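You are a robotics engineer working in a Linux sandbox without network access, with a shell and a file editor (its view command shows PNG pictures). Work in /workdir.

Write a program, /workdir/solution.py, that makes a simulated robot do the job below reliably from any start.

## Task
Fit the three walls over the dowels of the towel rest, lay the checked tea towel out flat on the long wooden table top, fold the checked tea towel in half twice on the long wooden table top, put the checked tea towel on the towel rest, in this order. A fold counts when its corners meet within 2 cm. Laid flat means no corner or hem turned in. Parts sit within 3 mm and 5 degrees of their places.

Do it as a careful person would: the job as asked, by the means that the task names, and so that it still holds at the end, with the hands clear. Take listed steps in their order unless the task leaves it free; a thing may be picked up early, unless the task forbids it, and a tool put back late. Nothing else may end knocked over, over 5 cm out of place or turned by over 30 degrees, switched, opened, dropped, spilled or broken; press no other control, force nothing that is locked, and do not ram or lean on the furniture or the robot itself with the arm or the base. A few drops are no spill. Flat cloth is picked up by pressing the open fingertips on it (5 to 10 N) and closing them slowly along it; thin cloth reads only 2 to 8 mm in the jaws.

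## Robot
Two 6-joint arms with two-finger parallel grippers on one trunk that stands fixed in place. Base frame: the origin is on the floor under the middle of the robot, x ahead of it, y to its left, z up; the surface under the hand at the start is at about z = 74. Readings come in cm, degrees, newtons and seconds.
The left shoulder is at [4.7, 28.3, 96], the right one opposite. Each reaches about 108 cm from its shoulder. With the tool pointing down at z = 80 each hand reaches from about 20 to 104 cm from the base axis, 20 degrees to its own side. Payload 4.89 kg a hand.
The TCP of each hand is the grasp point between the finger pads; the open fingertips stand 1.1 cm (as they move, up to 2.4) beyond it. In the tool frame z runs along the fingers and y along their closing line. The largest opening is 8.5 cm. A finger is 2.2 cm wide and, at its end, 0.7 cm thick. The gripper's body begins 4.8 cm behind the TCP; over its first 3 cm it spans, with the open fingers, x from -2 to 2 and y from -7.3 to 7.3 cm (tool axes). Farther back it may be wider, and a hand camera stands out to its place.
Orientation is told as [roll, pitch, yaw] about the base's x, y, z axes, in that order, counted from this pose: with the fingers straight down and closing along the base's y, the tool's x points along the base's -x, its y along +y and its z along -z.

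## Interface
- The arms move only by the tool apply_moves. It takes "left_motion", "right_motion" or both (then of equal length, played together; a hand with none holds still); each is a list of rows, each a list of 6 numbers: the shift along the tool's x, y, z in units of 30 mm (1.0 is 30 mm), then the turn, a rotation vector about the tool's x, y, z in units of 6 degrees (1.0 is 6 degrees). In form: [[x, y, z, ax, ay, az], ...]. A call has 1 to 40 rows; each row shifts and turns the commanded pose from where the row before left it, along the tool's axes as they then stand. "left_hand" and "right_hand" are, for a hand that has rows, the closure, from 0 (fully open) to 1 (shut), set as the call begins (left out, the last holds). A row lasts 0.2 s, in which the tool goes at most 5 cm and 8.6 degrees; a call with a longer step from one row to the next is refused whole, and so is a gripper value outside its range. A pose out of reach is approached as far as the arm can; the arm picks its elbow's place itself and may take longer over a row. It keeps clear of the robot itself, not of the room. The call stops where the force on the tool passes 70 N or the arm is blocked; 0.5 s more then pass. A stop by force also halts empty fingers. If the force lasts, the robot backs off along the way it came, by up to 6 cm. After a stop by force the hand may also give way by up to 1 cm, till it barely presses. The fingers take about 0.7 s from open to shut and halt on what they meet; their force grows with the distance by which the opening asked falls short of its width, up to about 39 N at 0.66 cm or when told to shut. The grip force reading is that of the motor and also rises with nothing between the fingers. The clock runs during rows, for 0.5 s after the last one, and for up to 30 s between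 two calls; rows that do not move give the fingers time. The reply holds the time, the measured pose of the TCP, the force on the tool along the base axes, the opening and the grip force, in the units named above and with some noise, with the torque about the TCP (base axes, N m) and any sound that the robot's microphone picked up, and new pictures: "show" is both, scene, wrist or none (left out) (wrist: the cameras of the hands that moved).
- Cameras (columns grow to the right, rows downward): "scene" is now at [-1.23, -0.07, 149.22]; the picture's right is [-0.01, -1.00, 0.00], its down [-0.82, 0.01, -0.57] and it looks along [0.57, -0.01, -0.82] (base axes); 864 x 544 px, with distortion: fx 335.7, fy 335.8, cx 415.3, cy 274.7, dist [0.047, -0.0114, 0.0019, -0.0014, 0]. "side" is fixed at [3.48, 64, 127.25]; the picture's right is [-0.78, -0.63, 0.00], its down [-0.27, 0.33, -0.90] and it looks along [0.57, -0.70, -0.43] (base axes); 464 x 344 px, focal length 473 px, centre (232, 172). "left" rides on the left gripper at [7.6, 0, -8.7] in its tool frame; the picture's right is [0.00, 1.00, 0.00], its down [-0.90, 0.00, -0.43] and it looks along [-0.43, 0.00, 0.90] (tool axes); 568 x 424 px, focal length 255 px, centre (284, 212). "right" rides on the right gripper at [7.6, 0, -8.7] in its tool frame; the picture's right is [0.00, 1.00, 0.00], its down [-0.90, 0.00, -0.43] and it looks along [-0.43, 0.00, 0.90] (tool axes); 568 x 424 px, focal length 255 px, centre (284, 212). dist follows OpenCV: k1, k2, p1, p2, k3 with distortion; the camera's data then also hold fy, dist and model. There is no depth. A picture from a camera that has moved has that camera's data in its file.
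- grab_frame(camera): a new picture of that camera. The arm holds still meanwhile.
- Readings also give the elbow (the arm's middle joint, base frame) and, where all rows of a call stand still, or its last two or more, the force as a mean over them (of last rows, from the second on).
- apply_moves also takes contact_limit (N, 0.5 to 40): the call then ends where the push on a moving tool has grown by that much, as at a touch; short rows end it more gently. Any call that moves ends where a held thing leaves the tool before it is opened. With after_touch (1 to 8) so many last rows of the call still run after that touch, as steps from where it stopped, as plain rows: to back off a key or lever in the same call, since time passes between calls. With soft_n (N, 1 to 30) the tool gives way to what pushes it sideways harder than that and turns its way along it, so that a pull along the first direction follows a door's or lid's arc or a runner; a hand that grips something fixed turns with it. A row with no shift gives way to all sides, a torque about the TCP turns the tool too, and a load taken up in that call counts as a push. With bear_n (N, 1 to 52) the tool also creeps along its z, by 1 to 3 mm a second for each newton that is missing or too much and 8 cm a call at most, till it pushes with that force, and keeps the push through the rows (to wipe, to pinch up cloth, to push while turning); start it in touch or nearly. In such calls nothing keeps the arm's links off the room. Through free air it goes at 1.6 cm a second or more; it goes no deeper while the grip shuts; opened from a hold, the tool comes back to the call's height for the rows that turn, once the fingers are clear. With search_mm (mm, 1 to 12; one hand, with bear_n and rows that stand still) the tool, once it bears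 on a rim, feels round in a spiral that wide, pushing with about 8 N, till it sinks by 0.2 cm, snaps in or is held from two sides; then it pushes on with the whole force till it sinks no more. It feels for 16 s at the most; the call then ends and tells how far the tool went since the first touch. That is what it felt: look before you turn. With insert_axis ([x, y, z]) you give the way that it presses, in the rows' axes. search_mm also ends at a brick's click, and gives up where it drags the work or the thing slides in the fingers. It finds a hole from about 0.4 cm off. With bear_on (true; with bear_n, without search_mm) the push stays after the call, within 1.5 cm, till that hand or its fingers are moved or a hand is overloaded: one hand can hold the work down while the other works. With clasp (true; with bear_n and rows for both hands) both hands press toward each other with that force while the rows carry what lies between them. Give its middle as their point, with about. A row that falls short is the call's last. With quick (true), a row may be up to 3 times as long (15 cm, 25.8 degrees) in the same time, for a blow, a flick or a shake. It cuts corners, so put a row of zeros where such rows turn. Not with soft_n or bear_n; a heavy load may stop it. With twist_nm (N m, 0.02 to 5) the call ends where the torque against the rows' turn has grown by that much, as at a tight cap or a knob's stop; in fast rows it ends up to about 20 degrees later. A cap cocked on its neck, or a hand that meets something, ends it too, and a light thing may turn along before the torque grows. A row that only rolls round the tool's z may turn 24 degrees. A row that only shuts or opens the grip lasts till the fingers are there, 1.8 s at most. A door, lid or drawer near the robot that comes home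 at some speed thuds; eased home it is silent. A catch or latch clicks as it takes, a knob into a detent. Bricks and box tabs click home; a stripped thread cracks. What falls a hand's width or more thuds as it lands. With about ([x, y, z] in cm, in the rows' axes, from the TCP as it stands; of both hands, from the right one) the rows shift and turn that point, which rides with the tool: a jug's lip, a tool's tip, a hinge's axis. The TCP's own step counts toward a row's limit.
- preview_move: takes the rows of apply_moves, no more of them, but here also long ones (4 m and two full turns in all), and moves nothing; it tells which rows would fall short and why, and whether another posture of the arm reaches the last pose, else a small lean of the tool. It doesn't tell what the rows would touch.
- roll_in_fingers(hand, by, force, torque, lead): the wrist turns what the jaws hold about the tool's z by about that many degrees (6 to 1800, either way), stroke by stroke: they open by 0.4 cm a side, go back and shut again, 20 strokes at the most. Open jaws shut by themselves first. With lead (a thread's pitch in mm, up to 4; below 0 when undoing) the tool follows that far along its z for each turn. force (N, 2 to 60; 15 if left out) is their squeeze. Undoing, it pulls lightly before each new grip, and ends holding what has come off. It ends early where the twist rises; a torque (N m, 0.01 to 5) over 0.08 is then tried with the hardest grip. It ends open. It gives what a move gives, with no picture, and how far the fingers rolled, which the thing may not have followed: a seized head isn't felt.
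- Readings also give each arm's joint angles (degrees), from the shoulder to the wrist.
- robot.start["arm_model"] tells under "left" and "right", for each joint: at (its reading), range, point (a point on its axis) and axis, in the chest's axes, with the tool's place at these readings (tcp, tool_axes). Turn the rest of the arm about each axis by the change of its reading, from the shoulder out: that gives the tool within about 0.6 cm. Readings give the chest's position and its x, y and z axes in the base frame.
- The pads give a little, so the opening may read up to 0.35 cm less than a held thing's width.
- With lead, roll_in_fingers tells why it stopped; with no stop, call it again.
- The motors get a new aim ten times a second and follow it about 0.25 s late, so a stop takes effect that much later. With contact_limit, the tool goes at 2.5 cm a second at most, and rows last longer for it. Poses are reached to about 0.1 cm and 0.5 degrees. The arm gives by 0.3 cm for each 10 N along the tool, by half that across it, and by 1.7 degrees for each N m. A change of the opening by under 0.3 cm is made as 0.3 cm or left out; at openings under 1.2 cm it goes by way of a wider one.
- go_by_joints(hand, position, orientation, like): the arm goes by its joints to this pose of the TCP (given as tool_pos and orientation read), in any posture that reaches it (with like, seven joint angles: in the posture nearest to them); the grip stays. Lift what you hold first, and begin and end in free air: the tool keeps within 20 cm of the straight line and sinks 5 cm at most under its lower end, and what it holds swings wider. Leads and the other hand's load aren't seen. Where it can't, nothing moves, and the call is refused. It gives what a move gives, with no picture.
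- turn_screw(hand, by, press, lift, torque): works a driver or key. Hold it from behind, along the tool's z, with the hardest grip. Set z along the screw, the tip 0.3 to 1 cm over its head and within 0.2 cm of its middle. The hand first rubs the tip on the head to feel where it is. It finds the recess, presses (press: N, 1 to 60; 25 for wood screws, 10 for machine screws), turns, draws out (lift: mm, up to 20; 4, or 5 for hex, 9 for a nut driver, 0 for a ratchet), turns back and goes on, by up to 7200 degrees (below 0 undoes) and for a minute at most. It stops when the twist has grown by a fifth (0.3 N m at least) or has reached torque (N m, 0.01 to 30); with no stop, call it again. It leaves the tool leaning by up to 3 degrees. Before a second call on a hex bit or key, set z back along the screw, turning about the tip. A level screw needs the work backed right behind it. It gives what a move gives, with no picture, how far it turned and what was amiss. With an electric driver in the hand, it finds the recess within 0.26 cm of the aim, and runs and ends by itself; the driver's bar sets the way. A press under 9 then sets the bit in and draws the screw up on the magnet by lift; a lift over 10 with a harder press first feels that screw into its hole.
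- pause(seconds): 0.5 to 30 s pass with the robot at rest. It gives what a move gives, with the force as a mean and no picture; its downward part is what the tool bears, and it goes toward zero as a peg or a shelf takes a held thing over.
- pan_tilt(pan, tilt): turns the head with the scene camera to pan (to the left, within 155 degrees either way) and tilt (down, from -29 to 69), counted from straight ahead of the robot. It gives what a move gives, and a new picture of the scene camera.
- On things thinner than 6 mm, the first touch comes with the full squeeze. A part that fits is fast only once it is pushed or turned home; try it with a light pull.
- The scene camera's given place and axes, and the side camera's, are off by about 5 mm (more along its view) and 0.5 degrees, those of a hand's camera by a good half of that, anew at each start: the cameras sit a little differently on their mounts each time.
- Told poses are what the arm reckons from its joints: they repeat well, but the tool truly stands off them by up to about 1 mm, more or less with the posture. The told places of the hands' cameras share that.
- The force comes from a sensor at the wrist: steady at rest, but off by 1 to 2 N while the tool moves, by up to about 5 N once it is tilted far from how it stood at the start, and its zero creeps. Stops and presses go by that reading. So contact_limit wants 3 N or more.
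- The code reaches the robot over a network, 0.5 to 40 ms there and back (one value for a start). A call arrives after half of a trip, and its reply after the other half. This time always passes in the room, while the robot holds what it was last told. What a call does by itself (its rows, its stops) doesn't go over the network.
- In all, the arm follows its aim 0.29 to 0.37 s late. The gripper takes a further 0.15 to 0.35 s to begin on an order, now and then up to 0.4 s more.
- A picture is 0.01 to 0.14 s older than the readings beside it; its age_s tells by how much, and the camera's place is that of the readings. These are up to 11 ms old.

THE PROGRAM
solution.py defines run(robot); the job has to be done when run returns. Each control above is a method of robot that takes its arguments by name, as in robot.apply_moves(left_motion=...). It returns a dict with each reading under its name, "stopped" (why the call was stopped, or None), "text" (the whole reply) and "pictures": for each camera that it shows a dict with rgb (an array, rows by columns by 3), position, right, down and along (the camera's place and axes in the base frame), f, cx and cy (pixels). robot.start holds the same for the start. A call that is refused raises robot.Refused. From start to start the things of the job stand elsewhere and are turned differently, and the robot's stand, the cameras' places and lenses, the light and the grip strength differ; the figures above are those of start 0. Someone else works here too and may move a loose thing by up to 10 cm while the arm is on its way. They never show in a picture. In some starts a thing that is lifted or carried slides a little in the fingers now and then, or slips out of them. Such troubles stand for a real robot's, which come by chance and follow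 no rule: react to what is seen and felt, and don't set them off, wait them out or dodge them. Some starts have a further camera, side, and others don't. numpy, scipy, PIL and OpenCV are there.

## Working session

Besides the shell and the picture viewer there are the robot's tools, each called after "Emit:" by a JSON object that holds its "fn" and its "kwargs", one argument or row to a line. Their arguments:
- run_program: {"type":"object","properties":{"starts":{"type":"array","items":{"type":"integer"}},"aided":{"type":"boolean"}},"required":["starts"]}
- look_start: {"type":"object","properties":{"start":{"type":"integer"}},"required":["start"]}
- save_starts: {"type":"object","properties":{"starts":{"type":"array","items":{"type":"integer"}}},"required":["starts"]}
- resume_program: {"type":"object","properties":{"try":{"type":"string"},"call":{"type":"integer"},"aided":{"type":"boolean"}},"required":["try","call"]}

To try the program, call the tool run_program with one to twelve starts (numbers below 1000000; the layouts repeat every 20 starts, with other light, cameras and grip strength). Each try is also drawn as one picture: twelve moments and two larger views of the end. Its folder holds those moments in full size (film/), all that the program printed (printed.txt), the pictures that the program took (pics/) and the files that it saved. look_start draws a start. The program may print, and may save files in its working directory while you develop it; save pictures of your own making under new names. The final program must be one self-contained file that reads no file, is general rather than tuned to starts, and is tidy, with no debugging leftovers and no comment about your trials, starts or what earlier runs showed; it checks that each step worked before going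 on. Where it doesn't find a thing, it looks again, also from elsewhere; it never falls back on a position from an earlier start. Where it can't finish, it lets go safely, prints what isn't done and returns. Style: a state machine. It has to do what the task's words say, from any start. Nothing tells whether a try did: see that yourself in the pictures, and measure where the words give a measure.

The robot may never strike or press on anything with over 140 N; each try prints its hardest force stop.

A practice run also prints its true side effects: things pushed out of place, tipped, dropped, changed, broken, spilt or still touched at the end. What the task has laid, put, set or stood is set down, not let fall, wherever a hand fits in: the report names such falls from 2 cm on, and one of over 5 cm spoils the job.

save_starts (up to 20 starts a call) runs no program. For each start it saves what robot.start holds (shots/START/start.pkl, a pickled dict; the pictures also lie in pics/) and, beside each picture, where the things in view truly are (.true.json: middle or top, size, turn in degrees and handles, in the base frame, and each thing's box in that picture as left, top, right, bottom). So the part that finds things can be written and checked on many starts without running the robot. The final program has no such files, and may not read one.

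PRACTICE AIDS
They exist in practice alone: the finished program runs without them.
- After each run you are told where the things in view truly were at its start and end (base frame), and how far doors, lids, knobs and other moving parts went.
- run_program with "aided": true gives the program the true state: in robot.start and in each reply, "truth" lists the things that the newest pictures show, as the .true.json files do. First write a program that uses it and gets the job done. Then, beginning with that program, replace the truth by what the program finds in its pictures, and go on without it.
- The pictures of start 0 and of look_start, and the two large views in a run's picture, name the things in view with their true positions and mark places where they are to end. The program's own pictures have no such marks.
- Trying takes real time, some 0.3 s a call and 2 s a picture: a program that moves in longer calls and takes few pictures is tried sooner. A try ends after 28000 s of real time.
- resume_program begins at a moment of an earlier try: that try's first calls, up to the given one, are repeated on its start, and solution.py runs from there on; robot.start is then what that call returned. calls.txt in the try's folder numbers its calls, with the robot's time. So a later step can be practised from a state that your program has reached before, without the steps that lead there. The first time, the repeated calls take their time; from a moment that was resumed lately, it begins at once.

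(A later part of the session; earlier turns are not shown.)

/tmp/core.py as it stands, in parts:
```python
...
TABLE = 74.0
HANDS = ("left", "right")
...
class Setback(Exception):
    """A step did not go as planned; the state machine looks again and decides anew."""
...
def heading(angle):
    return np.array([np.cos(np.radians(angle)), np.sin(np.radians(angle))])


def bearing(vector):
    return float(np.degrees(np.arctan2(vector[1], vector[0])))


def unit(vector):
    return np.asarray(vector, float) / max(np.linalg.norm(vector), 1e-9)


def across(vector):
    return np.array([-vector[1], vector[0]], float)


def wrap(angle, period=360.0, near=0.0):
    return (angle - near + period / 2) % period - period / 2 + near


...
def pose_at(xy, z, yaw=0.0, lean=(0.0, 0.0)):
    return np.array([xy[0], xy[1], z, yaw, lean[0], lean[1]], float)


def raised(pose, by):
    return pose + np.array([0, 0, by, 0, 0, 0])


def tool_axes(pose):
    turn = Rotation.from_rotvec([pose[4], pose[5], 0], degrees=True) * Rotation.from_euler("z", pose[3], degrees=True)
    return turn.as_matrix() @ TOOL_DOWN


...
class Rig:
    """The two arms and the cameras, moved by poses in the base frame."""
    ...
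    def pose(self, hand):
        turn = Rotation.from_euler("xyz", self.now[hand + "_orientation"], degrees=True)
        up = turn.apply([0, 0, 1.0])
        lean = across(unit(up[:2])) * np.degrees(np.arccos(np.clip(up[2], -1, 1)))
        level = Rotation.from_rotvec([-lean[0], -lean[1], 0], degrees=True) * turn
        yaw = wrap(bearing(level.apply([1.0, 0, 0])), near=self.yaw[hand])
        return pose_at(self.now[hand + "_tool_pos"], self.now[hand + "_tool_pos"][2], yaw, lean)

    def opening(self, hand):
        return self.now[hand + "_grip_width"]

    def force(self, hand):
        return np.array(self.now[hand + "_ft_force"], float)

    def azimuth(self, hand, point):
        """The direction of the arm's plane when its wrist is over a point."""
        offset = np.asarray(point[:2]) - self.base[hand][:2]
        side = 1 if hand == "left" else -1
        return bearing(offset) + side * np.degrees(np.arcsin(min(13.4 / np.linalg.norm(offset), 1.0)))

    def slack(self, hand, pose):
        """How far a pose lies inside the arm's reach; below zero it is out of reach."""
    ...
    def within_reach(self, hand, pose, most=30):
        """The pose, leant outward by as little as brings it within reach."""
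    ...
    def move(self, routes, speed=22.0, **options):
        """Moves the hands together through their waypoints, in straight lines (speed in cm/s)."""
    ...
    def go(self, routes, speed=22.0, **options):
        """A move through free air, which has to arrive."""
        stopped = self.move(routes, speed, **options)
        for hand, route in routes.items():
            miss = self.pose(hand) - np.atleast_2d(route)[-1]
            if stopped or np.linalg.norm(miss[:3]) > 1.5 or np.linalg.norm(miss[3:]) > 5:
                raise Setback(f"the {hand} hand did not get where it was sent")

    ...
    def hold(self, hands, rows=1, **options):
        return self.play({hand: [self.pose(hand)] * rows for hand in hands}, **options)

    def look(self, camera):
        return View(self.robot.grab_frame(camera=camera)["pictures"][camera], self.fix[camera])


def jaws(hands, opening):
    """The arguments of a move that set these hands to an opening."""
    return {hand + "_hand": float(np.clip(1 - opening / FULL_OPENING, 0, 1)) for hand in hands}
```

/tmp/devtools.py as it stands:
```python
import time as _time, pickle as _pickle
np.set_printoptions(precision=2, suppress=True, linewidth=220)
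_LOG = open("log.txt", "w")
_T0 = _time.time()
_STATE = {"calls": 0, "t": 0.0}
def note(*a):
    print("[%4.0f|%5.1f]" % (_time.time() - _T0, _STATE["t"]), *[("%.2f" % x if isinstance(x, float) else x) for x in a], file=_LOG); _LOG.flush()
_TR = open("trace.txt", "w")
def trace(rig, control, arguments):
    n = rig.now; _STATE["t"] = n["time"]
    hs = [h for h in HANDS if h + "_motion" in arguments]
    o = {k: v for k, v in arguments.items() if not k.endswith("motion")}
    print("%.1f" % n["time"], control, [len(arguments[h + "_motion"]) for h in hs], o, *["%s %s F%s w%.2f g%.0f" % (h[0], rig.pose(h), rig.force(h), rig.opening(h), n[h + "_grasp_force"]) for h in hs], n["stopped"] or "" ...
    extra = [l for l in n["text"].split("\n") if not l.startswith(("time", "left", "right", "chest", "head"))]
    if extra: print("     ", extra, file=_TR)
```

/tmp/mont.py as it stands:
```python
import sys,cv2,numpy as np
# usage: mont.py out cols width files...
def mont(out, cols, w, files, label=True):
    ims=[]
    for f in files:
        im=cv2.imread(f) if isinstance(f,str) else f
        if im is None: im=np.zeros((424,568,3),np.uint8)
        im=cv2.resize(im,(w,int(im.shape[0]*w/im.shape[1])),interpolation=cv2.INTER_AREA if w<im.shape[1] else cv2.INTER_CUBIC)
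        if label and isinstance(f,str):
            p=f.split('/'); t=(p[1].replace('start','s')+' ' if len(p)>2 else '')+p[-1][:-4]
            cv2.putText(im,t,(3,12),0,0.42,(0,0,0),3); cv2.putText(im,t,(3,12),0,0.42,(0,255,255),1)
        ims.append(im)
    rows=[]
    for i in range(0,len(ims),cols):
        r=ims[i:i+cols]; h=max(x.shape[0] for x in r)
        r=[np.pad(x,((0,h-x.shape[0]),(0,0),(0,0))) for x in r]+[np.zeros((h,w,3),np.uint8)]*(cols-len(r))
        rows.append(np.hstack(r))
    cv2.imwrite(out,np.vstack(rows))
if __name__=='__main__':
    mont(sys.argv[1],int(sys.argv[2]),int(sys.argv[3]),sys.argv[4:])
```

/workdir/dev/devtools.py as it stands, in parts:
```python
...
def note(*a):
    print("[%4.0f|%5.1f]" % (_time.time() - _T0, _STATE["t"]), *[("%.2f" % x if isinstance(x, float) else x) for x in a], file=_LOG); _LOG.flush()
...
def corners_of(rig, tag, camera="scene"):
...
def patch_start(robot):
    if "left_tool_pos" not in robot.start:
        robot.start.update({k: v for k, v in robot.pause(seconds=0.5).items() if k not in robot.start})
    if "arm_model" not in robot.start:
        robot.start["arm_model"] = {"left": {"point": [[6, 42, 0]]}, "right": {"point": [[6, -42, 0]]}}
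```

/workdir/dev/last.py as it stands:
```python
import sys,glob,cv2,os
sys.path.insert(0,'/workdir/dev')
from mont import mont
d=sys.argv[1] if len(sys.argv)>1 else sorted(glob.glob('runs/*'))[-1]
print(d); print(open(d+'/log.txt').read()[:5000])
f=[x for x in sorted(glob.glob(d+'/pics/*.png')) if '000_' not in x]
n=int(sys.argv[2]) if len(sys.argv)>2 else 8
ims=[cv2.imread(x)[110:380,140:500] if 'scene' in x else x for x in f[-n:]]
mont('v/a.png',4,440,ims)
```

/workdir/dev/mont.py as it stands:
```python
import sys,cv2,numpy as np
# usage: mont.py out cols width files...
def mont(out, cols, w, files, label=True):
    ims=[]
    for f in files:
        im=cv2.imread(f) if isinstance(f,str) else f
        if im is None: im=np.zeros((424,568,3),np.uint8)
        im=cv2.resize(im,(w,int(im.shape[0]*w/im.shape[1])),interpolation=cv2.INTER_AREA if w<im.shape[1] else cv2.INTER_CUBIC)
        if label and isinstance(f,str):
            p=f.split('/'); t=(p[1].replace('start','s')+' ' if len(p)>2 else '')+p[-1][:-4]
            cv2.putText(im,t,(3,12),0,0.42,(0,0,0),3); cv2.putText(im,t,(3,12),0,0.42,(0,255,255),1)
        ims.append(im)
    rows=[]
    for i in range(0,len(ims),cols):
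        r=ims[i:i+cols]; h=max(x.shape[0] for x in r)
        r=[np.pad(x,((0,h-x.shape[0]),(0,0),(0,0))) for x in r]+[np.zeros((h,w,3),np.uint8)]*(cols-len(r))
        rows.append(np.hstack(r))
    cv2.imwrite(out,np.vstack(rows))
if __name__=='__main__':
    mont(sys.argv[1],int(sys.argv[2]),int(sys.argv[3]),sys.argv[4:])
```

View /workdir/v/a.png

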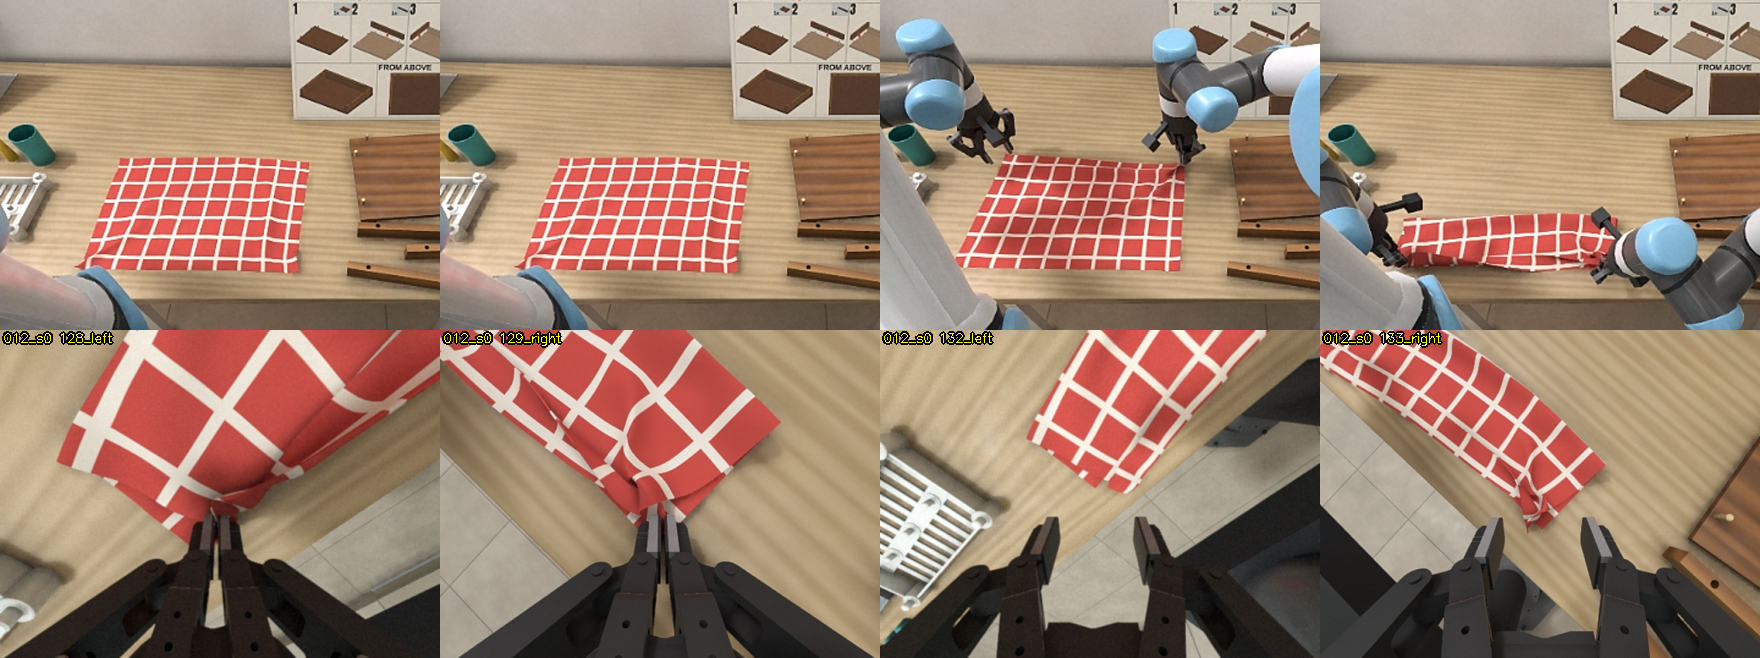

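```bash
cd /workdir
cat > dev/cy.py <<'E'
TURN = {}
def Q(rig, h, xy, z, e):
    return rig.within_reach(h, pose_at(xy, z, e - TURN[h]))

def pinch2(rig, spots, opening=4.0, steps=4, press=7, pics=True):
    """spots: hand -> (point, exit direction, turn)"""
    over = {}
    for h, (p, e, turn) in spots.items():
        TURN[h] = turn
        over[h] = Q(rig, h, p, TABLE + 12, e)
    routes = {}
    for h in spots:
        here = rig.pose(h); lvl = max(here[2], over[h][2])
        routes[h] = [raised(here, lvl - here[2]), raised(over[h], lvl - over[h][2]), over[h]]
    rig.go(routes, **jaws(spots, 8.5))
    if pics:
        for h in spots: rig.look(h)
    rig.go({h: raised(over[h], -8.8) for h in spots}, speed=12, **jaws(spots, opening))
    for _ in range(4):
        todo = [h for h in spots if rig.force(h)[2] < 0.6 * press]
        if not todo: break
        rig.hold(todo, 4, bear_n=press)
    t0 = rig.now["time"]; zs = [rig.pose(h)[2] for h in spots]
    for w in np.linspace(opening, 0, steps + 1)[1:]:
        rig.hold(list(spots), 1, bear_n=press, **jaws(spots, w))
    t1 = rig.now["time"]
    f = [(rig.opening(h), rig.now[h + "_grasp_force"]) for h in spots]
    inward = {h: np.zeros(6) for h in spots}
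    if len(spots) == 2:
        u = np.r_[unit(rig.pose("left")[:2] - rig.pose("right")[:2]), 0, 0, 0, 0]
        inward = {"left": -0.5 * u, "right": 0.5 * u}
    rig.move({h: raised(rig.pose(h), 2) + inward[h] for h in spots}, speed=8, **jaws(spots, 0))
    note("pinched", list(spots), "z", zs, "dt", t1 - t0, f, [(rig.opening(h), rig.now[h + "_grasp_force"], rig.force(h)) for h in spots])
    if pics:
        for h in spots: rig.look(h)
    return [h for h in spots if rig.opening(h) < 0.12]

def let_go(rig, tag, opening=4.5):
    rig.hold(HANDS, **jaws(HANDS, opening))
    rig.go({h: raised(rig.pose(h), 14) for h in HANDS}, speed=12)
    rig.hold(HANDS, **jaws(HANDS, 8.5))
    for h in HANDS: rig.look(h)
    K = corners_of(rig, tag)
    note("   gaps", [round(float(np.linalg.norm(K[i] - K[j])), 1) for i, j in ((0, 1), (3, 2), (0, 3), (1, 2), (0, 2), (1, 3))])
    return K

def run(robot):
    patch_start(robot)
    try:
        main(Rig(robot), robot)
    except Setback as e:
        note("SETBACK", e); print(e)

def bis(K, a): return unit(sum(unit(K[(a + j) % 4] - K[a])[:2] for j in (1, 3)))
E
cat > dev/c7.py <<'E'
def fold1(rig, K):
    right_edge = np.argsort(K[:, 1])[:2]; n, f = sorted(right_edge, key=lambda i: K[i, 0])
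    idx = {"right": n, "left": f}
    e0 = {"right": 45, "left": 135}; e1 = {"right": -45, "left": 225}; turn = {"right": 0, "left": 180}
    if pinch2(rig, {h: (K[i, :2] + 1.6 * bis(K, i), e0[h], turn[h]) for h, i in idx.items()}): raise Setback("miss")
    a = {h: rig.pose(h)[:2] for h in HANDS}
    u = unit(K[n ^ 1, :2] + K[f ^ 1, :2] - K[n, :2] - K[f, :2])
    mid = {h: (e0[h] + e1[h]) / 2 for h in HANDS}
    rig.go({h: [Q(rig, h, a[h] + 2 * u, TABLE + 14, e0[h]), Q(rig, h, a[h], TABLE + 34, (e0[h] + mid[h]) / 2)] for h in HANDS}, speed=14)
    K = corners_of(rig, "lifted")
    low = {h: K[i ^ 1, :2] for h, i in idx.items()}
    u = unit(across(low["left"] - low["right"])); side = {"right": -across(u), "left": across(u)}
    crease = {h: low[h] - 22.5 * u + 1.5 * side[h] for h in HANDS}
    rig.go({h: [Q(rig, h, crease[h] - 1.0 * u, TABLE + 2.4 + 21.0, mid[h])] for h in HANDS}, speed=10)
    K = corners_of(rig, "upright")
    for h in HANDS: rig.look(h)
    low = {h: K[i ^ 1, :2] for h, i in idx.items()}
    routes = {}
    for h in HANDS:
        end = low[h] - 2.2 * u + 1.4 * side[h]
        routes[h] = [Q(rig, h, end - 20.3 * u * (1 - s), TABLE + 3.0 + 19.5 * z, mid[h] + (e1[h] - mid[h]) * s) for s, z in ((0.25, 0.88), (0.5, 0.68), (0.75, 0.42), (0.95, 0.15), (1, 0))]
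    rig.go(routes, speed=10)
    corners_of(rig, "laid")
    for h in HANDS: rig.look(h)
    return let_go(rig, "fold1"), idx

def main(rig, robot):
    K = corners_of(rig, "start")
    K, idx = fold1(rig, K)
E
cat dev/core.py dev/devtools.py dev/cy.py dev/c7.py > solution.py; tail -5 runs/011_start0/calls.txt | cut -c1-200
```

```text
80 159.8 s apply_moves
81 159.8 s grab_frame
82 159.8 s grab_frame
83 162.3 s apply_moves
84 162.3 s grab_frame
```

Emit:
{"fn": "resume_program", "kwargs": {
  "try": "011_start0",
  "call": 84,
  "aided": true
}}

```text
start 0: the program ran to its end; ended at 182 s after 13 calls; force stops 0; side effects: tea towel is still touched; picture: runs/014_start0/film.png
truly, at the start (base frame, cm): towel rest middle [59.5, -20.5, 75.5], turned -85.0 degrees; long wall middle [42.9, -20.7, 75.8], turned -92.0 degrees; short wall middle [38.6, -25.6, 75.8], turned -88.0 degrees; short wall middle [32.8, -13.7, 75.8], turned -99.0 degrees; checked tea towel middle [58.2, 27.0, 76.5], its own corners [[62.2, 36.5, 76.3], [50.5, 26.9, 75.8], [50.6, 21.5, 77.7], [67.2, 25.4, 74.1]], 21% lying open; long wooden table top top [64.0, 10.0, 74.0], turned 90.0 degrees; towel rest top [58.6, -20.6, 75.2], turned -85.0 degrees; sponge box middle [64.0, -55.5, 75.8], turned -90.0 degrees; descaler box middle [54.5, -48.0, 75.4], turned 0.0 degrees; scourer box middle [51.5, -56.5, 75.9], turned 0.0 degrees; towel rest leaflet middle [86.9, -10.6, 87.3], turned -89.0 degrees; glove box middle [41.0, -48.0, 75.3], turned 0.0 degrees; dish soap box middle [39.0, -56.5, 75.5], turned 0.0 degrees; brown carton left top flap middle [57.0, -73.0, 74.9], turned to 0.0 degrees (shut 90.0, open 0.0)
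truly, at the end (base frame, cm): towel rest middle [59.5, -20.5, 75.5], turned -85.0 degrees; long wall middle [42.9, -20.7, 75.8], turned -92.0 degrees; short wall middle [38.6, -25.6, 75.8], turned -88.0 degrees; short wall middle [32.8, -13.7, 75.8], turned -99.0 degrees; checked tea towel middle [49.3, 27.6, 74.2], its own corners [[62.6, 5.9, 77.2], [64.5, 48.9, 74.3], [35.1, 50.0, 74.7], [34.6, 6.1, 74.3]], 96% lying open; long wooden table top top [64.0, 10.0, 74.0], turned 90.0 degrees; towel rest top [58.6, -20.6, 75.2], turned -85.0 degrees; towel rest leaflet middle [86.9, -10.6, 87.3], turned -89.0 degrees
truly, parts that move: brown carton left top flap turns from 90 (shut) to 0 (open) degrees: 0 at the start, 0 to 0 on the way, 0 at the end
miss
```

```bash
cd /workdir; python3 dev/last.py runs/014_start0 8; cat runs/014_start0/trace.txt | cut -c1-260
```

```text
runs/014_start0
[   3|  0.0] start [[63.0, 5.8, 74.2], [63.7, 50.3, 74.3], [35.1, 50.1, 75.5], [34.4, 6.9, 74.7]] 0.97 75.50
[  72|182.3] pinched ['right', 'left'] z [np.float64(76.41), np.float64(76.38)] dt 10.00 [(0.0, 22.5), (0.24, 20.7)] [(0.0, 22.6, array([ 0.2,  1.2, -0.3])), (0.24, 20.4, array([ 0.6, -0.1,  0.2]))]
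[  74|182.3] SETBACK miss

167.7 apply_moves [20, 20] {'right_hand': 0.0, 'left_hand': 0.0} l [ 61.89   7.03  86.01 -45.1   -0.14   0.14] F[0.1 0.  0.2] w8.51 g0 r [35.51  7.84 85.81 45.2  -0.28 -0.  ] F[0.  0.7 0.6] w8.51 g0  
169.8 apply_moves [4, 4] {'right_hand': 0.5294117647058824, 'left_hand': 0.5294117647058824} l [ 61.89   7.02  77.21 -45.     0.35   0.21] F[-0.1  0.1  0.2] w3.96 g0 r [35.57  8.04 77.23 44.8  -0.35  0.07] F[0.3 0.3 0.3] w4.05 g0  
171.3 apply_moves [4, 4] {'bear_n': 7} l [ 61.89   7.03  76.38 -45.1    0.35   0.21] F[-0.7  1.   6.2] w4.00 g0 r [35.56  8.06 76.41 44.8  -0.21  0.07] F[-0.2 -0.3  4.6] w4.07 g0  
172.6 apply_moves [1, 1] {'bear_n': 7, 'right_hand': 0.6470588235294117, 'left_hand': 0.6470588235294117} l [ 61.92   6.96  76.46 -45.1    0.21  -0.21] F[-1.  -0.3  9.1] w3.04 g2 r [35.53  8.18 76.47 44.9   0.14  0.28] F[-1.2  2.   7.5] w2.99 g2  
174.1 apply_moves [1, 1] {'bear_n': 7, 'right_hand': 0.7647058823529411, 'left_hand': 0.7647058823529411} l [ 61.9    6.97  76.53 -45.1    0.21  -0.21] F[-0.5  0.6  7.6] w1.91 g1 r [35.59  8.1  76.54 45.    0.28 -0.14] F[-0.8  0.9  6.6] w2.05 g2  
175.6 apply_moves [1, 1] {'bear_n': 7, 'right_hand': 0.8823529411764706, 'left_hand': 0.8823529411764706} l [ 61.89   7.    76.54 -45.1    0.21  -0.21] F[-2.1  1.   7.7] w0.84 g1 r [35.63  8.1  76.56 44.7   0.07 -0.35] F[1.8 0.9 6.5] w0.59 g1  
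181.3 apply_moves [1, 1] {'bear_n': 7, 'right_hand': 1.0, 'left_hand': 1.0} l [ 61.89   6.98  76.52 -45.1    0.21  -0.21] F[-1.5  1.   6.8] w0.24 g21 r [35.64  8.07 76.52 44.7   0.21 -0.07] F[ 1.6 -2.2  8.9] w0.00 g22  
182.3 apply_moves [2, 2] {'right_hand': 1.0, 'left_hand': 1.0} l [ 61.41   7.08  78.27 -45.1    0.21  -0.21] F[ 0.6 -0.1  0.2] w0.24 g20 r [36.07  8.   78.16 44.7   0.07  0.21] F[ 0.2  1.2 -0.3] w0.00 g23  
```

View /workdir/v/a.png

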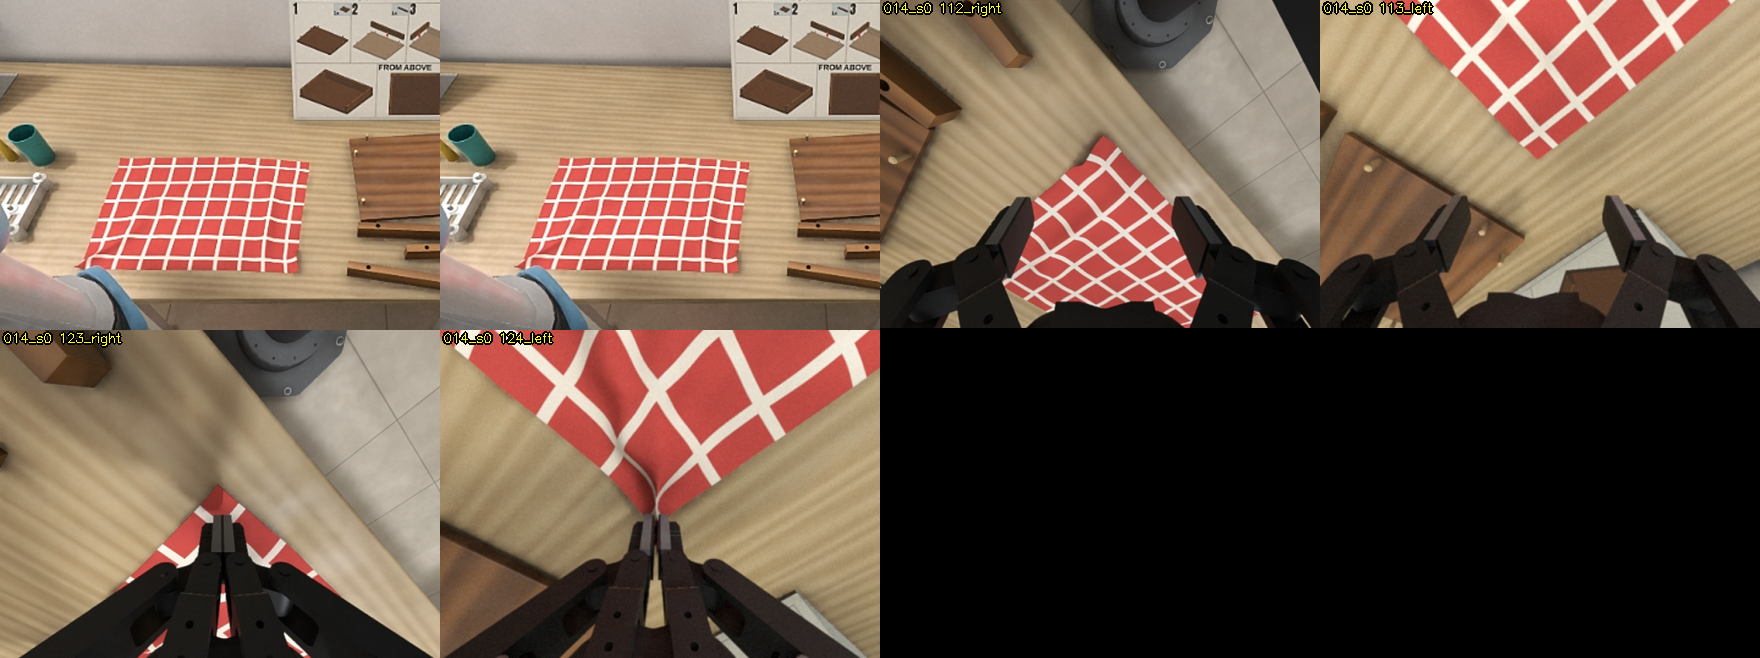

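```bash
cd /workdir; cat >> dev/cy.py <<'E'

def take2(rig, aim, e0, turn, inset=2.0, opening=4.6, least=0.12):
    """aim: hand -> function(K) giving (corner, bisector)"""
    todo = list(aim)
    for n in range(3):
        K = corners_of(rig, "   take")
        spots = {}
        for h in todo:
            c, d = aim[h](K)
            spots[h] = (c + (inset + 0.4 * n) * d, wrap(bearing(d), 360, e0[h]), turn[h])
        todo = pinch2(rig, spots, opening=opening + 0.6 * n)
        if not todo: return
        rig.hold(todo, **jaws(todo, 4))
    raise Setback("no grip")
E
python3 - <<'E'
s=open('/workdir/dev/c7.py').read()
s=s.replace('''    if pinch2(rig, {h: (K[i, :2] + 1.6 * bis(K, i), e0[h], turn[h]) for h, i in idx.items()}): raise Setback("miss")
''','''    take2(rig, {h: (lambda K, i=i: (K[i, :2], bis(K, i))) for h, i in idx.items()}, e0, turn)
''')
open('/workdir/dev/c7.py','w').write(s)
E
cat dev/core.py dev/devtools.py dev/cy.py dev/c7.py > solution.py
```

```text
(no output)
```

Emit:
{"fn": "resume_program", "kwargs": {
  "try": "011_start0",
  "call": 84,
  "aided": true
}}

```text
start 0: the program ran to its end; ended at 200 s after 31 calls; force stops 0; side effects: none; picture: runs/015_start0/film.png
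truly, at the start (base frame, cm): towel rest middle [59.5, -20.5, 75.5], turned -85.0 degrees; long wall middle [42.9, -20.7, 75.8], turned -92.0 degrees; short wall middle [38.6, -25.6, 75.8], turned -88.0 degrees; short wall middle [32.8, -13.7, 75.8], turned -99.0 degrees; checked tea towel middle [58.2, 27.0, 76.5], its own corners [[62.2, 36.5, 76.3], [50.5, 26.9, 75.8], [50.6, 21.5, 77.7], [67.2, 25.4, 74.1]], 21% lying open; long wooden table top top [64.0, 10.0, 74.0], turned 90.0 degrees; towel rest top [58.6, -20.6, 75.2], turned -85.0 degrees; sponge box middle [64.0, -55.5, 75.8], turned -90.0 degrees; descaler box middle [54.5, -48.0, 75.4], turned 0.0 degrees; scourer box middle [51.5, -56.5, 75.9], turned 0.0 degrees; towel rest leaflet middle [86.9, -10.6, 87.3], turned -89.0 degrees; glove box middle [41.0, -48.0, 75.3], turned 0.0 degrees; dish soap box middle [39.0, -56.5, 75.5], turned 0.0 degrees; brown carton left top flap middle [57.0, -73.0, 74.9], turned to 0.0 degrees (shut 90.0, open 0.0)
truly, at the end (base frame, cm): towel rest middle [59.5, -20.5, 75.5], turned -85.0 degrees; long wall middle [42.9, -20.7, 75.8], turned -92.0 degrees; short wall middle [38.6, -25.6, 75.8], turned -88.0 degrees; short wall middle [32.8, -13.7, 75.8], turned -99.0 degrees; checked tea towel middle [48.9, 17.3, 74.5], its own corners [[64.2, 26.6, 74.6], [63.8, 25.1, 74.3], [34.8, 26.7, 74.7], [36.3, 20.7, 76.5]], 45% lying open; long wooden table top top [64.0, 10.0, 74.0], turned 90.0 degrees; towel rest top [58.6, -20.6, 75.2], turned -85.0 degrees; towel rest leaflet middle [86.9, -10.6, 87.3], turned -89.0 degrees
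truly, parts that move: brown carton left top flap turns from 90 (shut) to 0 (open) degrees: 0 at the start, 0 to 0 on the way, 0 at the end
```

```bash
cd /workdir; python3 dev/last.py $(ls -d runs/* | tail -1) 16
```

```text
runs/015_start0
[   3|  0.0] start [[63.0, 5.8, 74.2], [63.7, 50.3, 74.3], [35.1, 50.1, 75.5], [34.4, 6.9, 74.7]] 0.97 75.50
[   4|  0.0]    take [[63.0, 5.8, 74.2], [63.7, 50.3, 74.3], [35.1, 50.1, 75.5], [34.4, 6.9, 74.7]] 0.97 75.50
[  77|184.4] pinched ['right', 'left'] z [np.float64(76.21), np.float64(76.27)] dt 11.30 [(0.29, 6.2), (0.24, 13.2)] [(0.24, 5.9, array([-0.3,  0.6, -1.1])), (0.24, 12.3, array([ 0.3,  0.2, -0.8]))]
[  95|187.6] lifted [[62.7, 6.7, 107.0], [63.8, 25.0, 74.3], [34.7, 26.8, 74.9], [34.4, 7.6, 105.4]] 0.42 107.00
[ 105|189.7] upright [[62.8, 1.6, 96.4], [63.8, 25.0, 74.3], [34.6, 26.7, 74.8], [33.5, 3.2, 94.3]] 0.54 96.40
[ 131|194.0] laid [[63.6, 24.2, 75.8], [63.8, 25.0, 74.3], [34.8, 26.5, 74.6], [34.9, 24.4, 74.1]] 0.44 76.60
[ 160|200.2] fold1 [[64.2, 26.6, 74.6], [63.8, 25.1, 74.3], [34.8, 26.7, 74.7], [36.3, 20.7, 76.5]] 0.45 77.40
[ 160|200.2]    gaps [1.6, 6.4, 28.6, 29.0, 29.4, 27.9]
```

View /workdir/v/a.png

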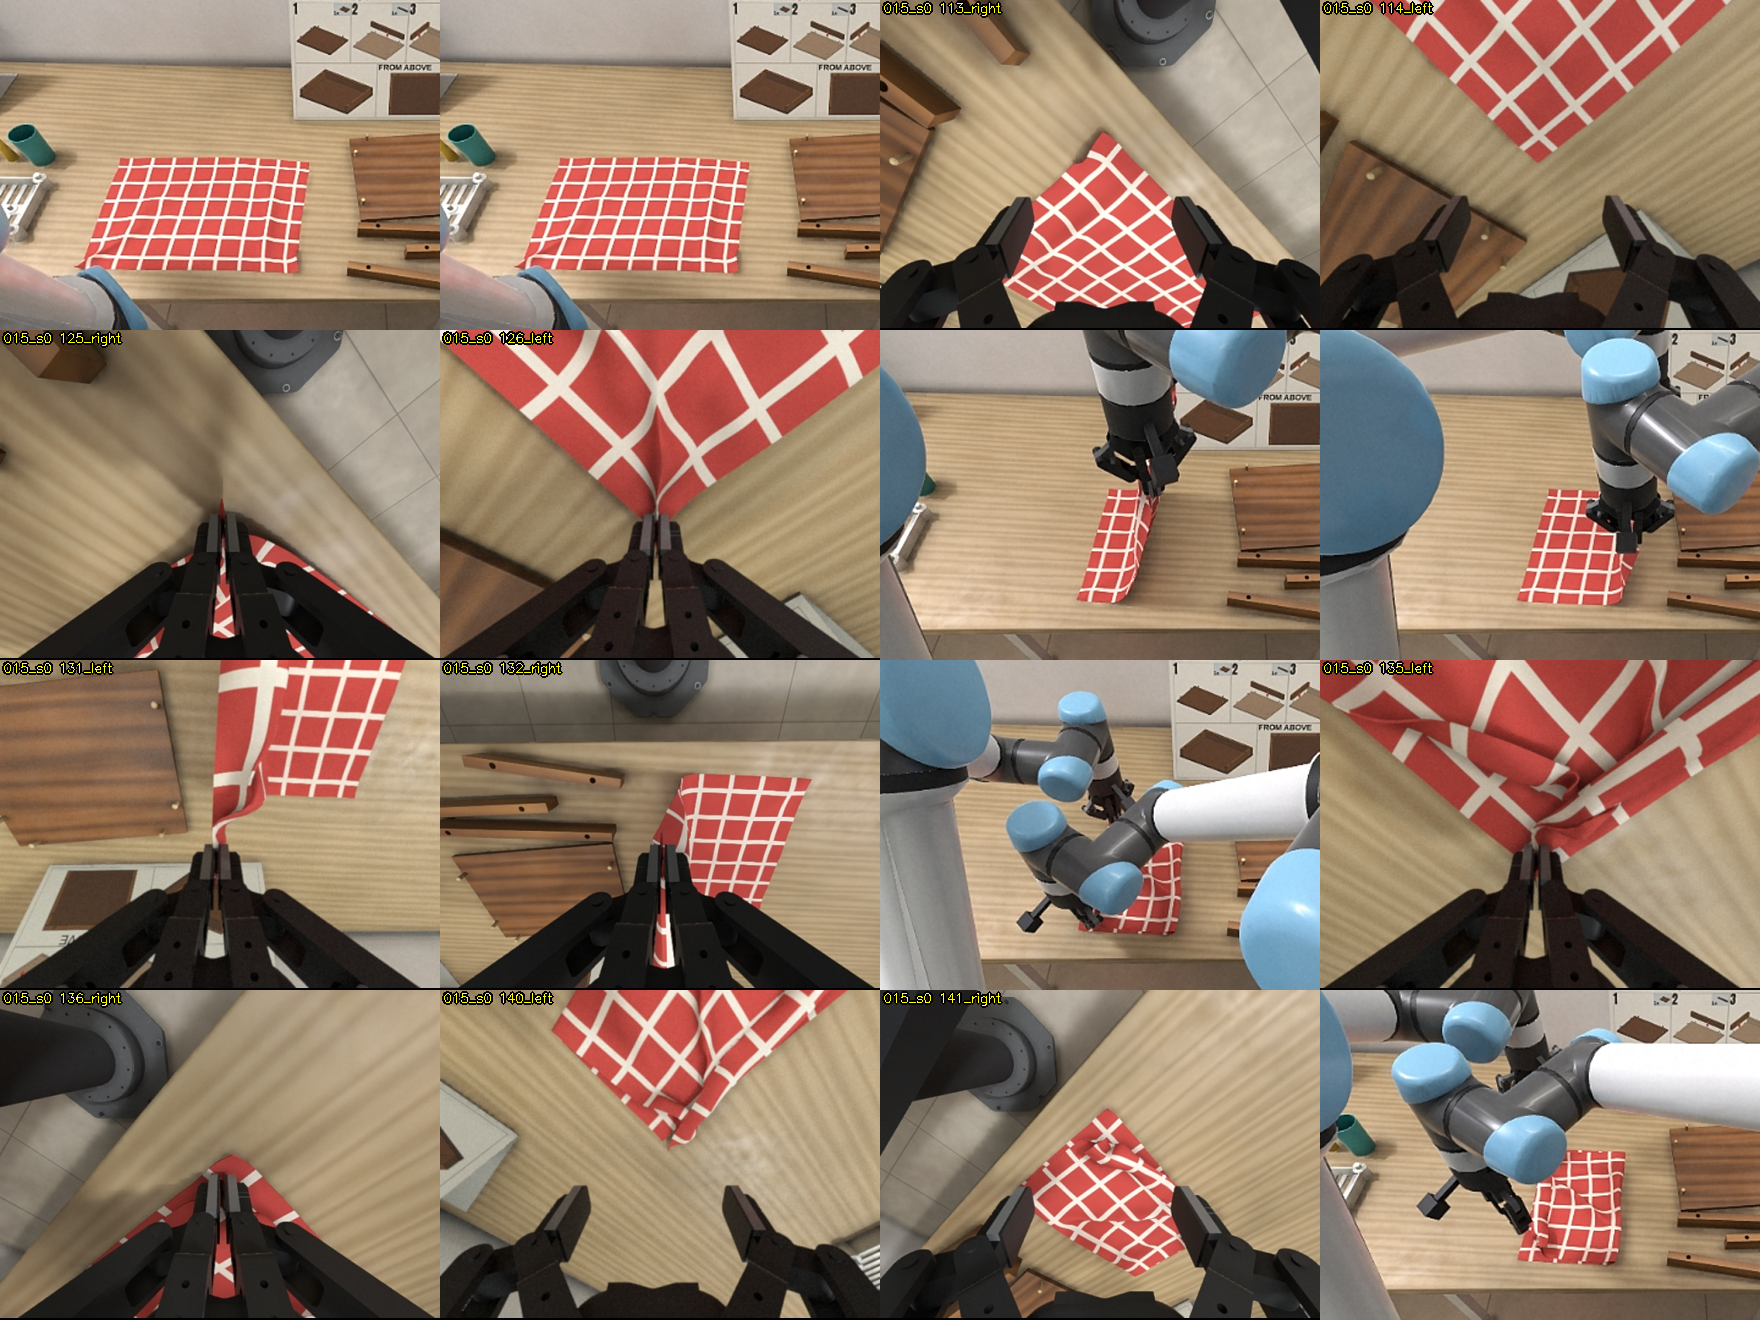

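```bash
cd /workdir
cat > dev/off.py <<'E'
import pickle, sys
exec(open('/workdir/dev/core.py').read())
np.set_printoptions(precision=2, suppress=True, linewidth=220)
def note(*a): pass
def trace(*a): pass
class Fake:
    def __init__(s, n): s.start = pickle.load(open(f'/workdir/shots/{n}/start.pkl','rb'))
E
cat > /tmp/r.py <<'E'
exec(open('/workdir/dev/off.py').read())
import json
for n in range(20):
    T=json.load(open(f'/workdir/shots/{n}/pics/000_scene.true.json')) if False else None
rig=Rig(Fake(0))
def lean(h,x,y,z):
    p=rig.within_reach(h,pose_at((x,y),z,0),45); return int(round(np.linalg.norm(p[4:]))) if rig.slack(h,p)>=0 else 99
for z in (76,98,108,124):
  print('z',z)
  for h in HANDS:
    print(h, 'x=30..90')
    for y in (-25,-10,0,10,20,30,40): print('  y',y,[lean(h,x,y,z) for x in range(30,91,10)])
E
python3 /tmp/r.py; ls shots/0 shots/0/pics 2>/dev/null | head -20
```

```text
z 76
left x=30..90
  y -25 [0, 0, 0, 0, 3, 24, 99]
  y -10 [0, 0, 0, 0, 0, 0, 21]
  y 0 [0, 0, 0, 0, 0, 0, 9]
  y 10 [0, 0, 0, 0, 0, 0, 0]
  y 20 [0, 0, 0, 0, 0, 0, 0]
  y 30 [99, 0, 0, 0, 0, 0, 0]
  y 40 [99, 0, 0, 0, 0, 0, 0]
right x=30..90
  y -25 [0, 0, 0, 0, 0, 0, 0]
  y -10 [0, 0, 0, 0, 0, 0, 0]
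  y 0 [0, 0, 0, 0, 0, 0, 9]
  y 10 [0, 0, 0, 0, 0, 0, 21]
  y 20 [0, 0, 0, 0, 0, 15, 42]
  y 30 [0, 0, 0, 0, 15, 36, 99]
  y 40 [0, 0, 6, 18, 42, 99, 99]
z 98
left x=30..90
  y -25 [0, 0, 0, 0, 12, 30, 99]
  y -10 [0, 0, 0, 0, 0, 9, 27]
  y 0 [0, 0, 0, 0, 0, 0, 15]
  y 10 [0, 0, 0, 0, 0, 0, 6]
  y 20 [0, 0, 0, 0, 0, 0, 0]
  y 30 [0, 0, 0, 0, 0, 0, 0]
  y 40 [0, 0, 0, 0, 0, 0, 0]
right x=30..90
  y -25 [0, 0, 0, 0, 0, 0, 0]
  y -10 [0, 0, 0, 0, 0, 0, 6]
  y 0 [0, 0, 0, 0, 0, 0, 15]
  y 10 [0, 0, 0, 0, 0, 9, 27]
  y 20 [0, 0, 0, 0, 6, 21, 45]
  y 30 [0, 0, 0, 9, 21, 42, 99]
  y 40 [0, 6, 15, 27, 45, 99, 99]
z 108
left x=30..90
  y -25 [0, 0, 0, 9, 21, 39, 99]
  y -10 [0, 0, 0, 0, 0, 15, 36]
  y 0 [0, 0, 0, 0, 0, 6, 24]
  y 10 [0, 0, 0, 0, 0, 0, 15]
  y 20 [0, 0, 0, 0, 0, 0, 9]
  y 30 [0, 0, 0, 0, 0, 0, 6]
  y 40 [0, 0, 0, 0, 0, 0, 3]
right x=30..90
  y -25 [0, 0, 0, 0, 0, 0, 6]
  y -10 [0, 0, 0, 0, 0, 0, 15]
  y 0 [0, 0, 0, 0, 0, 6, 24]
  y 10 [0, 0, 0, 0, 0, 18, 36]
  y 20 [0, 0, 0, 0, 15, 30, 99]
  y 30 [0, 0, 3, 15, 30, 99, 99]
  y 40 [6, 12, 21, 33, 99, 99, 99]
z 124
left x=30..90
  y -25 [0, 6, 15, 24, 39, 99, 99]
  y -10 [0, 0, 0, 6, 18, 33, 99]
  y 0 [0, 0, 0, 0, 9, 24, 42]
  y 10 [0, 0, 0, 0, 0, 15, 33]
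  y 20 [0, 0, 0, 0, 0, 9, 27]
  y 30 [0, 0, 0, 0, 0, 6, 24]
  y 40 [0, 0, 0, 0, 0, 3, 21]
right x=30..90
  y -25 [0, 0, 0, 0, 0, 6, 24]
  y -10 [0, 0, 0, 0, 0, 15, 33]
  y 0 [0, 0, 0, 0, 9, 24, 42]
  y 10 [0, 0, 0, 6, 18, 33, 99]
  y 20 [0, 0, 9, 18, 30, 99, 99]
  y 30 [6, 15, 21, 33, 99, 99, 99]
  y 40 [24, 30, 39, 99, 99, 99, 99]
shots/0:
pics
start.pkl

shots/0/pics:
000_left.json
000_left.png
000_left.true.json
000_right.json
000_right.png
000_right.true.json
000_scene.json
000_scene.png
000_scene.true.json
000_side.json
000_side.png
000_side.true.json
```

```bash
cd /workdir; python3 - <<'E'
import pickle
s=pickle.load(open('shots/0/start.pkl','rb'))
print(s['arm_model']['left']['range'], s['arm_model']['left']['at'])
import json
for n in range(20):
    T=json.load(open(f'shots/{n}/pics/000_scene.true.json'))
    if isinstance(T,dict): T=T.get('things',T)
    top=[t for t in T if t['name']=='long wooden table top'][0]['top']
    r=[t for t in T if t['name']=='towel rest'][0]
    tw=[t for t in T if t['name']=='checked tea towel'][0]
    print(n,'edge',top[0]-34,'ty',top[1],'rest',r.get('centre'),{k:v for k,v in r.items() if 'turn' in k or 'yaw' in k},'towel',tw['centre'])
E
python3 - <<'E'
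s=open('/workdir/dev/cy.py').read()
s=s.replace('''    return rig.within_reach(h, pose_at(xy, z, e - TURN[h]))
''','''    yaw = e - TURN[h]; az = rig.azimuth(h, xy)
    p = rig.within_reach(h, pose_at(xy, z, np.clip(yaw, az - 159, az + 159)), 42)
    p[:3] += 2.4 * (np.array([0, 0, -1]) - tool_axes(p)[:, 2])
    return p
''')
open('/workdir/dev/cy.py','w').write(s)
E
cat > dev/c7.py <<'E'
def drape(rig, idx, mate, length, e, tag, inset=2.0):
    a = {h: rig.pose(h)[:2] for h in HANDS}
    K = corners_of(rig, "held")
    u = unit(across(a["left"] - a["right"]))
    if u @ heading(e["left"]) < 0: u = -u
    top = TABLE + 2.4 + length - inset + 1.5
    W = lambda s, z: {h: Q(rig, h, a[h] + s * u, z, e[h]) for h in HANDS}
    R = lambda *w: {h: [W(*p)[h] for p in w] for h in HANDS}
    rig.go(R((4, TABLE + 0.4 * length), (0, TABLE + 0.85 * length), (-1, top + 1)), speed=[14, 14, 8])
    rig.hold(HANDS, 3)
    K = corners_of(rig, "hanging")
    half = length / 2
    rig.go(R((0, top - 0.5), (half + 4, TABLE + 2.4 + half - inset - 1.0)), speed=[8, 12])
    K = corners_of(rig, "upright")
    for h in HANDS: rig.look(h)
    rig.go(R((half - 3, TABLE + half - 2), (9, TABLE + 9.5)), speed=10)
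    K = corners_of(rig, "near")
    for h in HANDS: rig.look(h)
    low = mate(K)
    u2 = unit(across(low["left"] - low["right"])); u2 = u2 * np.sign(u2 @ u); v = unit(low["left"] - low["right"])
    end = {h: low[h] + inset * unit(u2 + (v if h == "right" else -v)) for h in HANDS}
    rig.go({h: [Q(rig, h, end[h] + 1.0 * u2, TABLE + 4.2, e[h]), Q(rig, h, end[h], TABLE + 2.9, e[h])] for h in HANDS}, speed=8)
    corners_of(rig, "laid")
    for h in HANDS: rig.look(h)
    return let_go(rig, tag)

def fold1(rig, K):
    right_edge = np.argsort(K[:, 1])[:2]; n, f = sorted(right_edge, key=lambda i: K[i, 0])
    idx = {"right": n, "left": f}
    e = {"right": 45, "left": 135}; turn = {"right": 0, "left": 0}
    take2(rig, {h: (lambda K, i=i: (K[i, :2], bis(K, i))) for h, i in idx.items()}, e, turn)
    return drape(rig, idx, lambda K: {h: K[i ^ 1, :2] for h, i in idx.items()}, 45, e, "fold1"), idx

def main(rig, robot):
    K = corners_of(rig, "start")
    K, idx = fold1(rig, K)
E
cat dev/core.py dev/devtools.py dev/cy.py dev/c7.py > solution.py
```

```text
[[-170.0, 170.0], [-95.0, 112.0], [0.0, 0.0], [2.0, 164.0], [-66.0, 273.0], [-170.0, 170.0], [-175.0, 175.0]] [5.26, 10.53, 0.0, 99.12, 109.65, 90.0, 5.25]
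0 edge 30.0 ty 10.0 rest [59.5, -20.5, 75.5] {'yaw': -85.0} towel [58.2, 27.0, 76.5]
1 edge 20.0 ty 5.0 rest [50.6, -16.2, 75.5] {'yaw': -89.0} towel [49.0, 15.9, 76.1]
2 edge 25.0 ty 0.0 rest [56.3, -27.2, 75.5] {'yaw': -90.0} towel [45.4, 15.3, 76.2]
3 edge 30.0 ty 5.0 rest [60.5, -26.1, 75.5] {'yaw': -96.0} towel [56.3, 18.1, 76.2]
4 edge 30.0 ty 5.0 rest [60.0, -18.6, 75.5] {'yaw': -95.0} towel [53.1, 12.1, 76.2]
5 edge 30.0 ty 5.0 rest [59.7, -26.4, 75.5] {'yaw': -95.0} towel [61.5, 21.9, 76.1]
6 edge 35.0 ty -10.0 rest [63.9, -26.7, 75.5] {'yaw': 89.0} towel [67.5, 4.6, 76.2]
7 edge 35.0 ty 5.0 rest [64.4, -20.6, 75.5] {'yaw': -94.0} towel [67.9, 22.3, 76.0]
8 edge 35.0 ty -5.0 rest [64.6, -29.1, 75.5] {'yaw': -96.0} towel [58.9, 5.0, 76.2]
9 edge 30.0 ty 5.0 rest [61.6, -28.4, 75.5] {'yaw': -86.0} towel [58.9, 22.0, 76.2]
10 edge 50.0 ty 5.0 rest [80.9, -15.0, 75.5] {'yaw': 84.0} towel [73.9, 22.5, 76.0]
11 edge 30.0 ty 5.0 rest [60.6, -20.4, 75.5] {'yaw': -84.0} towel [59.7, 24.7, 76.1]
12 edge 25.0 ty 0.0 rest [55.6, -27.5, 75.5] {'yaw': -88.0} towel [47.1, 10.7, 76.0]
13 edge 40.0 ty 5.0 rest [70.6, -21.3, 75.5] {'yaw': -91.0} towel [70.8, 25.4, 76.2]
14 edge 30.0 ty 5.0 rest [61.4, -23.0, 75.5] {'yaw': 99.0} towel [59.6, 14.5, 76.3]
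15 edge 30.0 ty 5.0 rest [60.4, -16.4, 75.5] {'yaw': -89.0} towel [58.2, 15.7, 76.3]
16 edge 20.0 ty -5.0 rest [49.7, -23.6, 75.5] {'yaw': 85.0} towel [53.7, 13.5, 76.4]
17 edge 30.0 ty 5.0 rest [61.2, -32.3, 75.5] {'yaw': -85.0} towel [56.9, 17.1, 76.0]
18 edge 35.0 ty 10.0 rest [65.9, -14.5, 75.5] {'yaw': -97.0} towel [60.2, 29.7, 76.2]
19 edge 30.0 ty 5.0 rest [59.2, -17.7, 75.5] {'yaw': 91.0} towel [53.3, 22.9, 76.3]
```

Emit:
{"fn": "resume_program", "kwargs": {
  "try": "011_start0",
  "call": 84,
  "aided": true
}}

```text
start 0: the program ran to its end; ended at 222 s after 50 calls; force stops 0; side effects: none; picture: runs/016_start0/film.png
truly, at the start (base frame, cm): towel rest middle [59.5, -20.5, 75.5], turned -85.0 degrees; long wall middle [42.9, -20.7, 75.8], turned -92.0 degrees; short wall middle [38.6, -25.6, 75.8], turned -88.0 degrees; short wall middle [32.8, -13.7, 75.8], turned -99.0 degrees; checked tea towel middle [58.2, 27.0, 76.5], its own corners [[62.2, 36.5, 76.3], [50.5, 26.9, 75.8], [50.6, 21.5, 77.7], [67.2, 25.4, 74.1]], 21% lying open; long wooden table top top [64.0, 10.0, 74.0], turned 90.0 degrees; towel rest top [58.6, -20.6, 75.2], turned -85.0 degrees; sponge box middle [64.0, -55.5, 75.8], turned -90.0 degrees; descaler box middle [54.5, -48.0, 75.4], turned 0.0 degrees; scourer box middle [51.5, -56.5, 75.9], turned 0.0 degrees; towel rest leaflet middle [86.9, -10.6, 87.3], turned -89.0 degrees; glove box middle [41.0, -48.0, 75.3], turned 0.0 degrees; dish soap box middle [39.0, -56.5, 75.5], turned 0.0 degrees; brown carton left top flap middle [57.0, -73.0, 74.9], turned to 0.0 degrees (shut 90.0, open 0.0)
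truly, at the end (base frame, cm): towel rest middle [59.5, -20.5, 75.5], turned -85.0 degrees; long wall middle [42.9, -20.7, 75.8], turned -92.0 degrees; short wall middle [38.6, -25.6, 75.8], turned -88.0 degrees; short wall middle [32.8, -13.7, 75.8], turned -99.0 degrees; checked tea towel middle [49.0, 20.9, 74.4], its own corners [[62.4, 14.4, 76.1], [62.5, 14.9, 74.1], [36.3, 7.6, 74.1], [36.8, 8.4, 74.3]], 50% lying open; long wooden table top top [64.0, 10.0, 74.0], turned 90.0 degrees; towel rest top [58.6, -20.6, 75.2], turned -85.0 degrees; towel rest leaflet middle [86.9, -10.6, 87.3], turned -89.0 degrees
truly, parts that move: brown carton left top flap turns from 90 (shut) to 0 (open) degrees: 0 at the start, 0 to 0 on the way, 0 at the end
```

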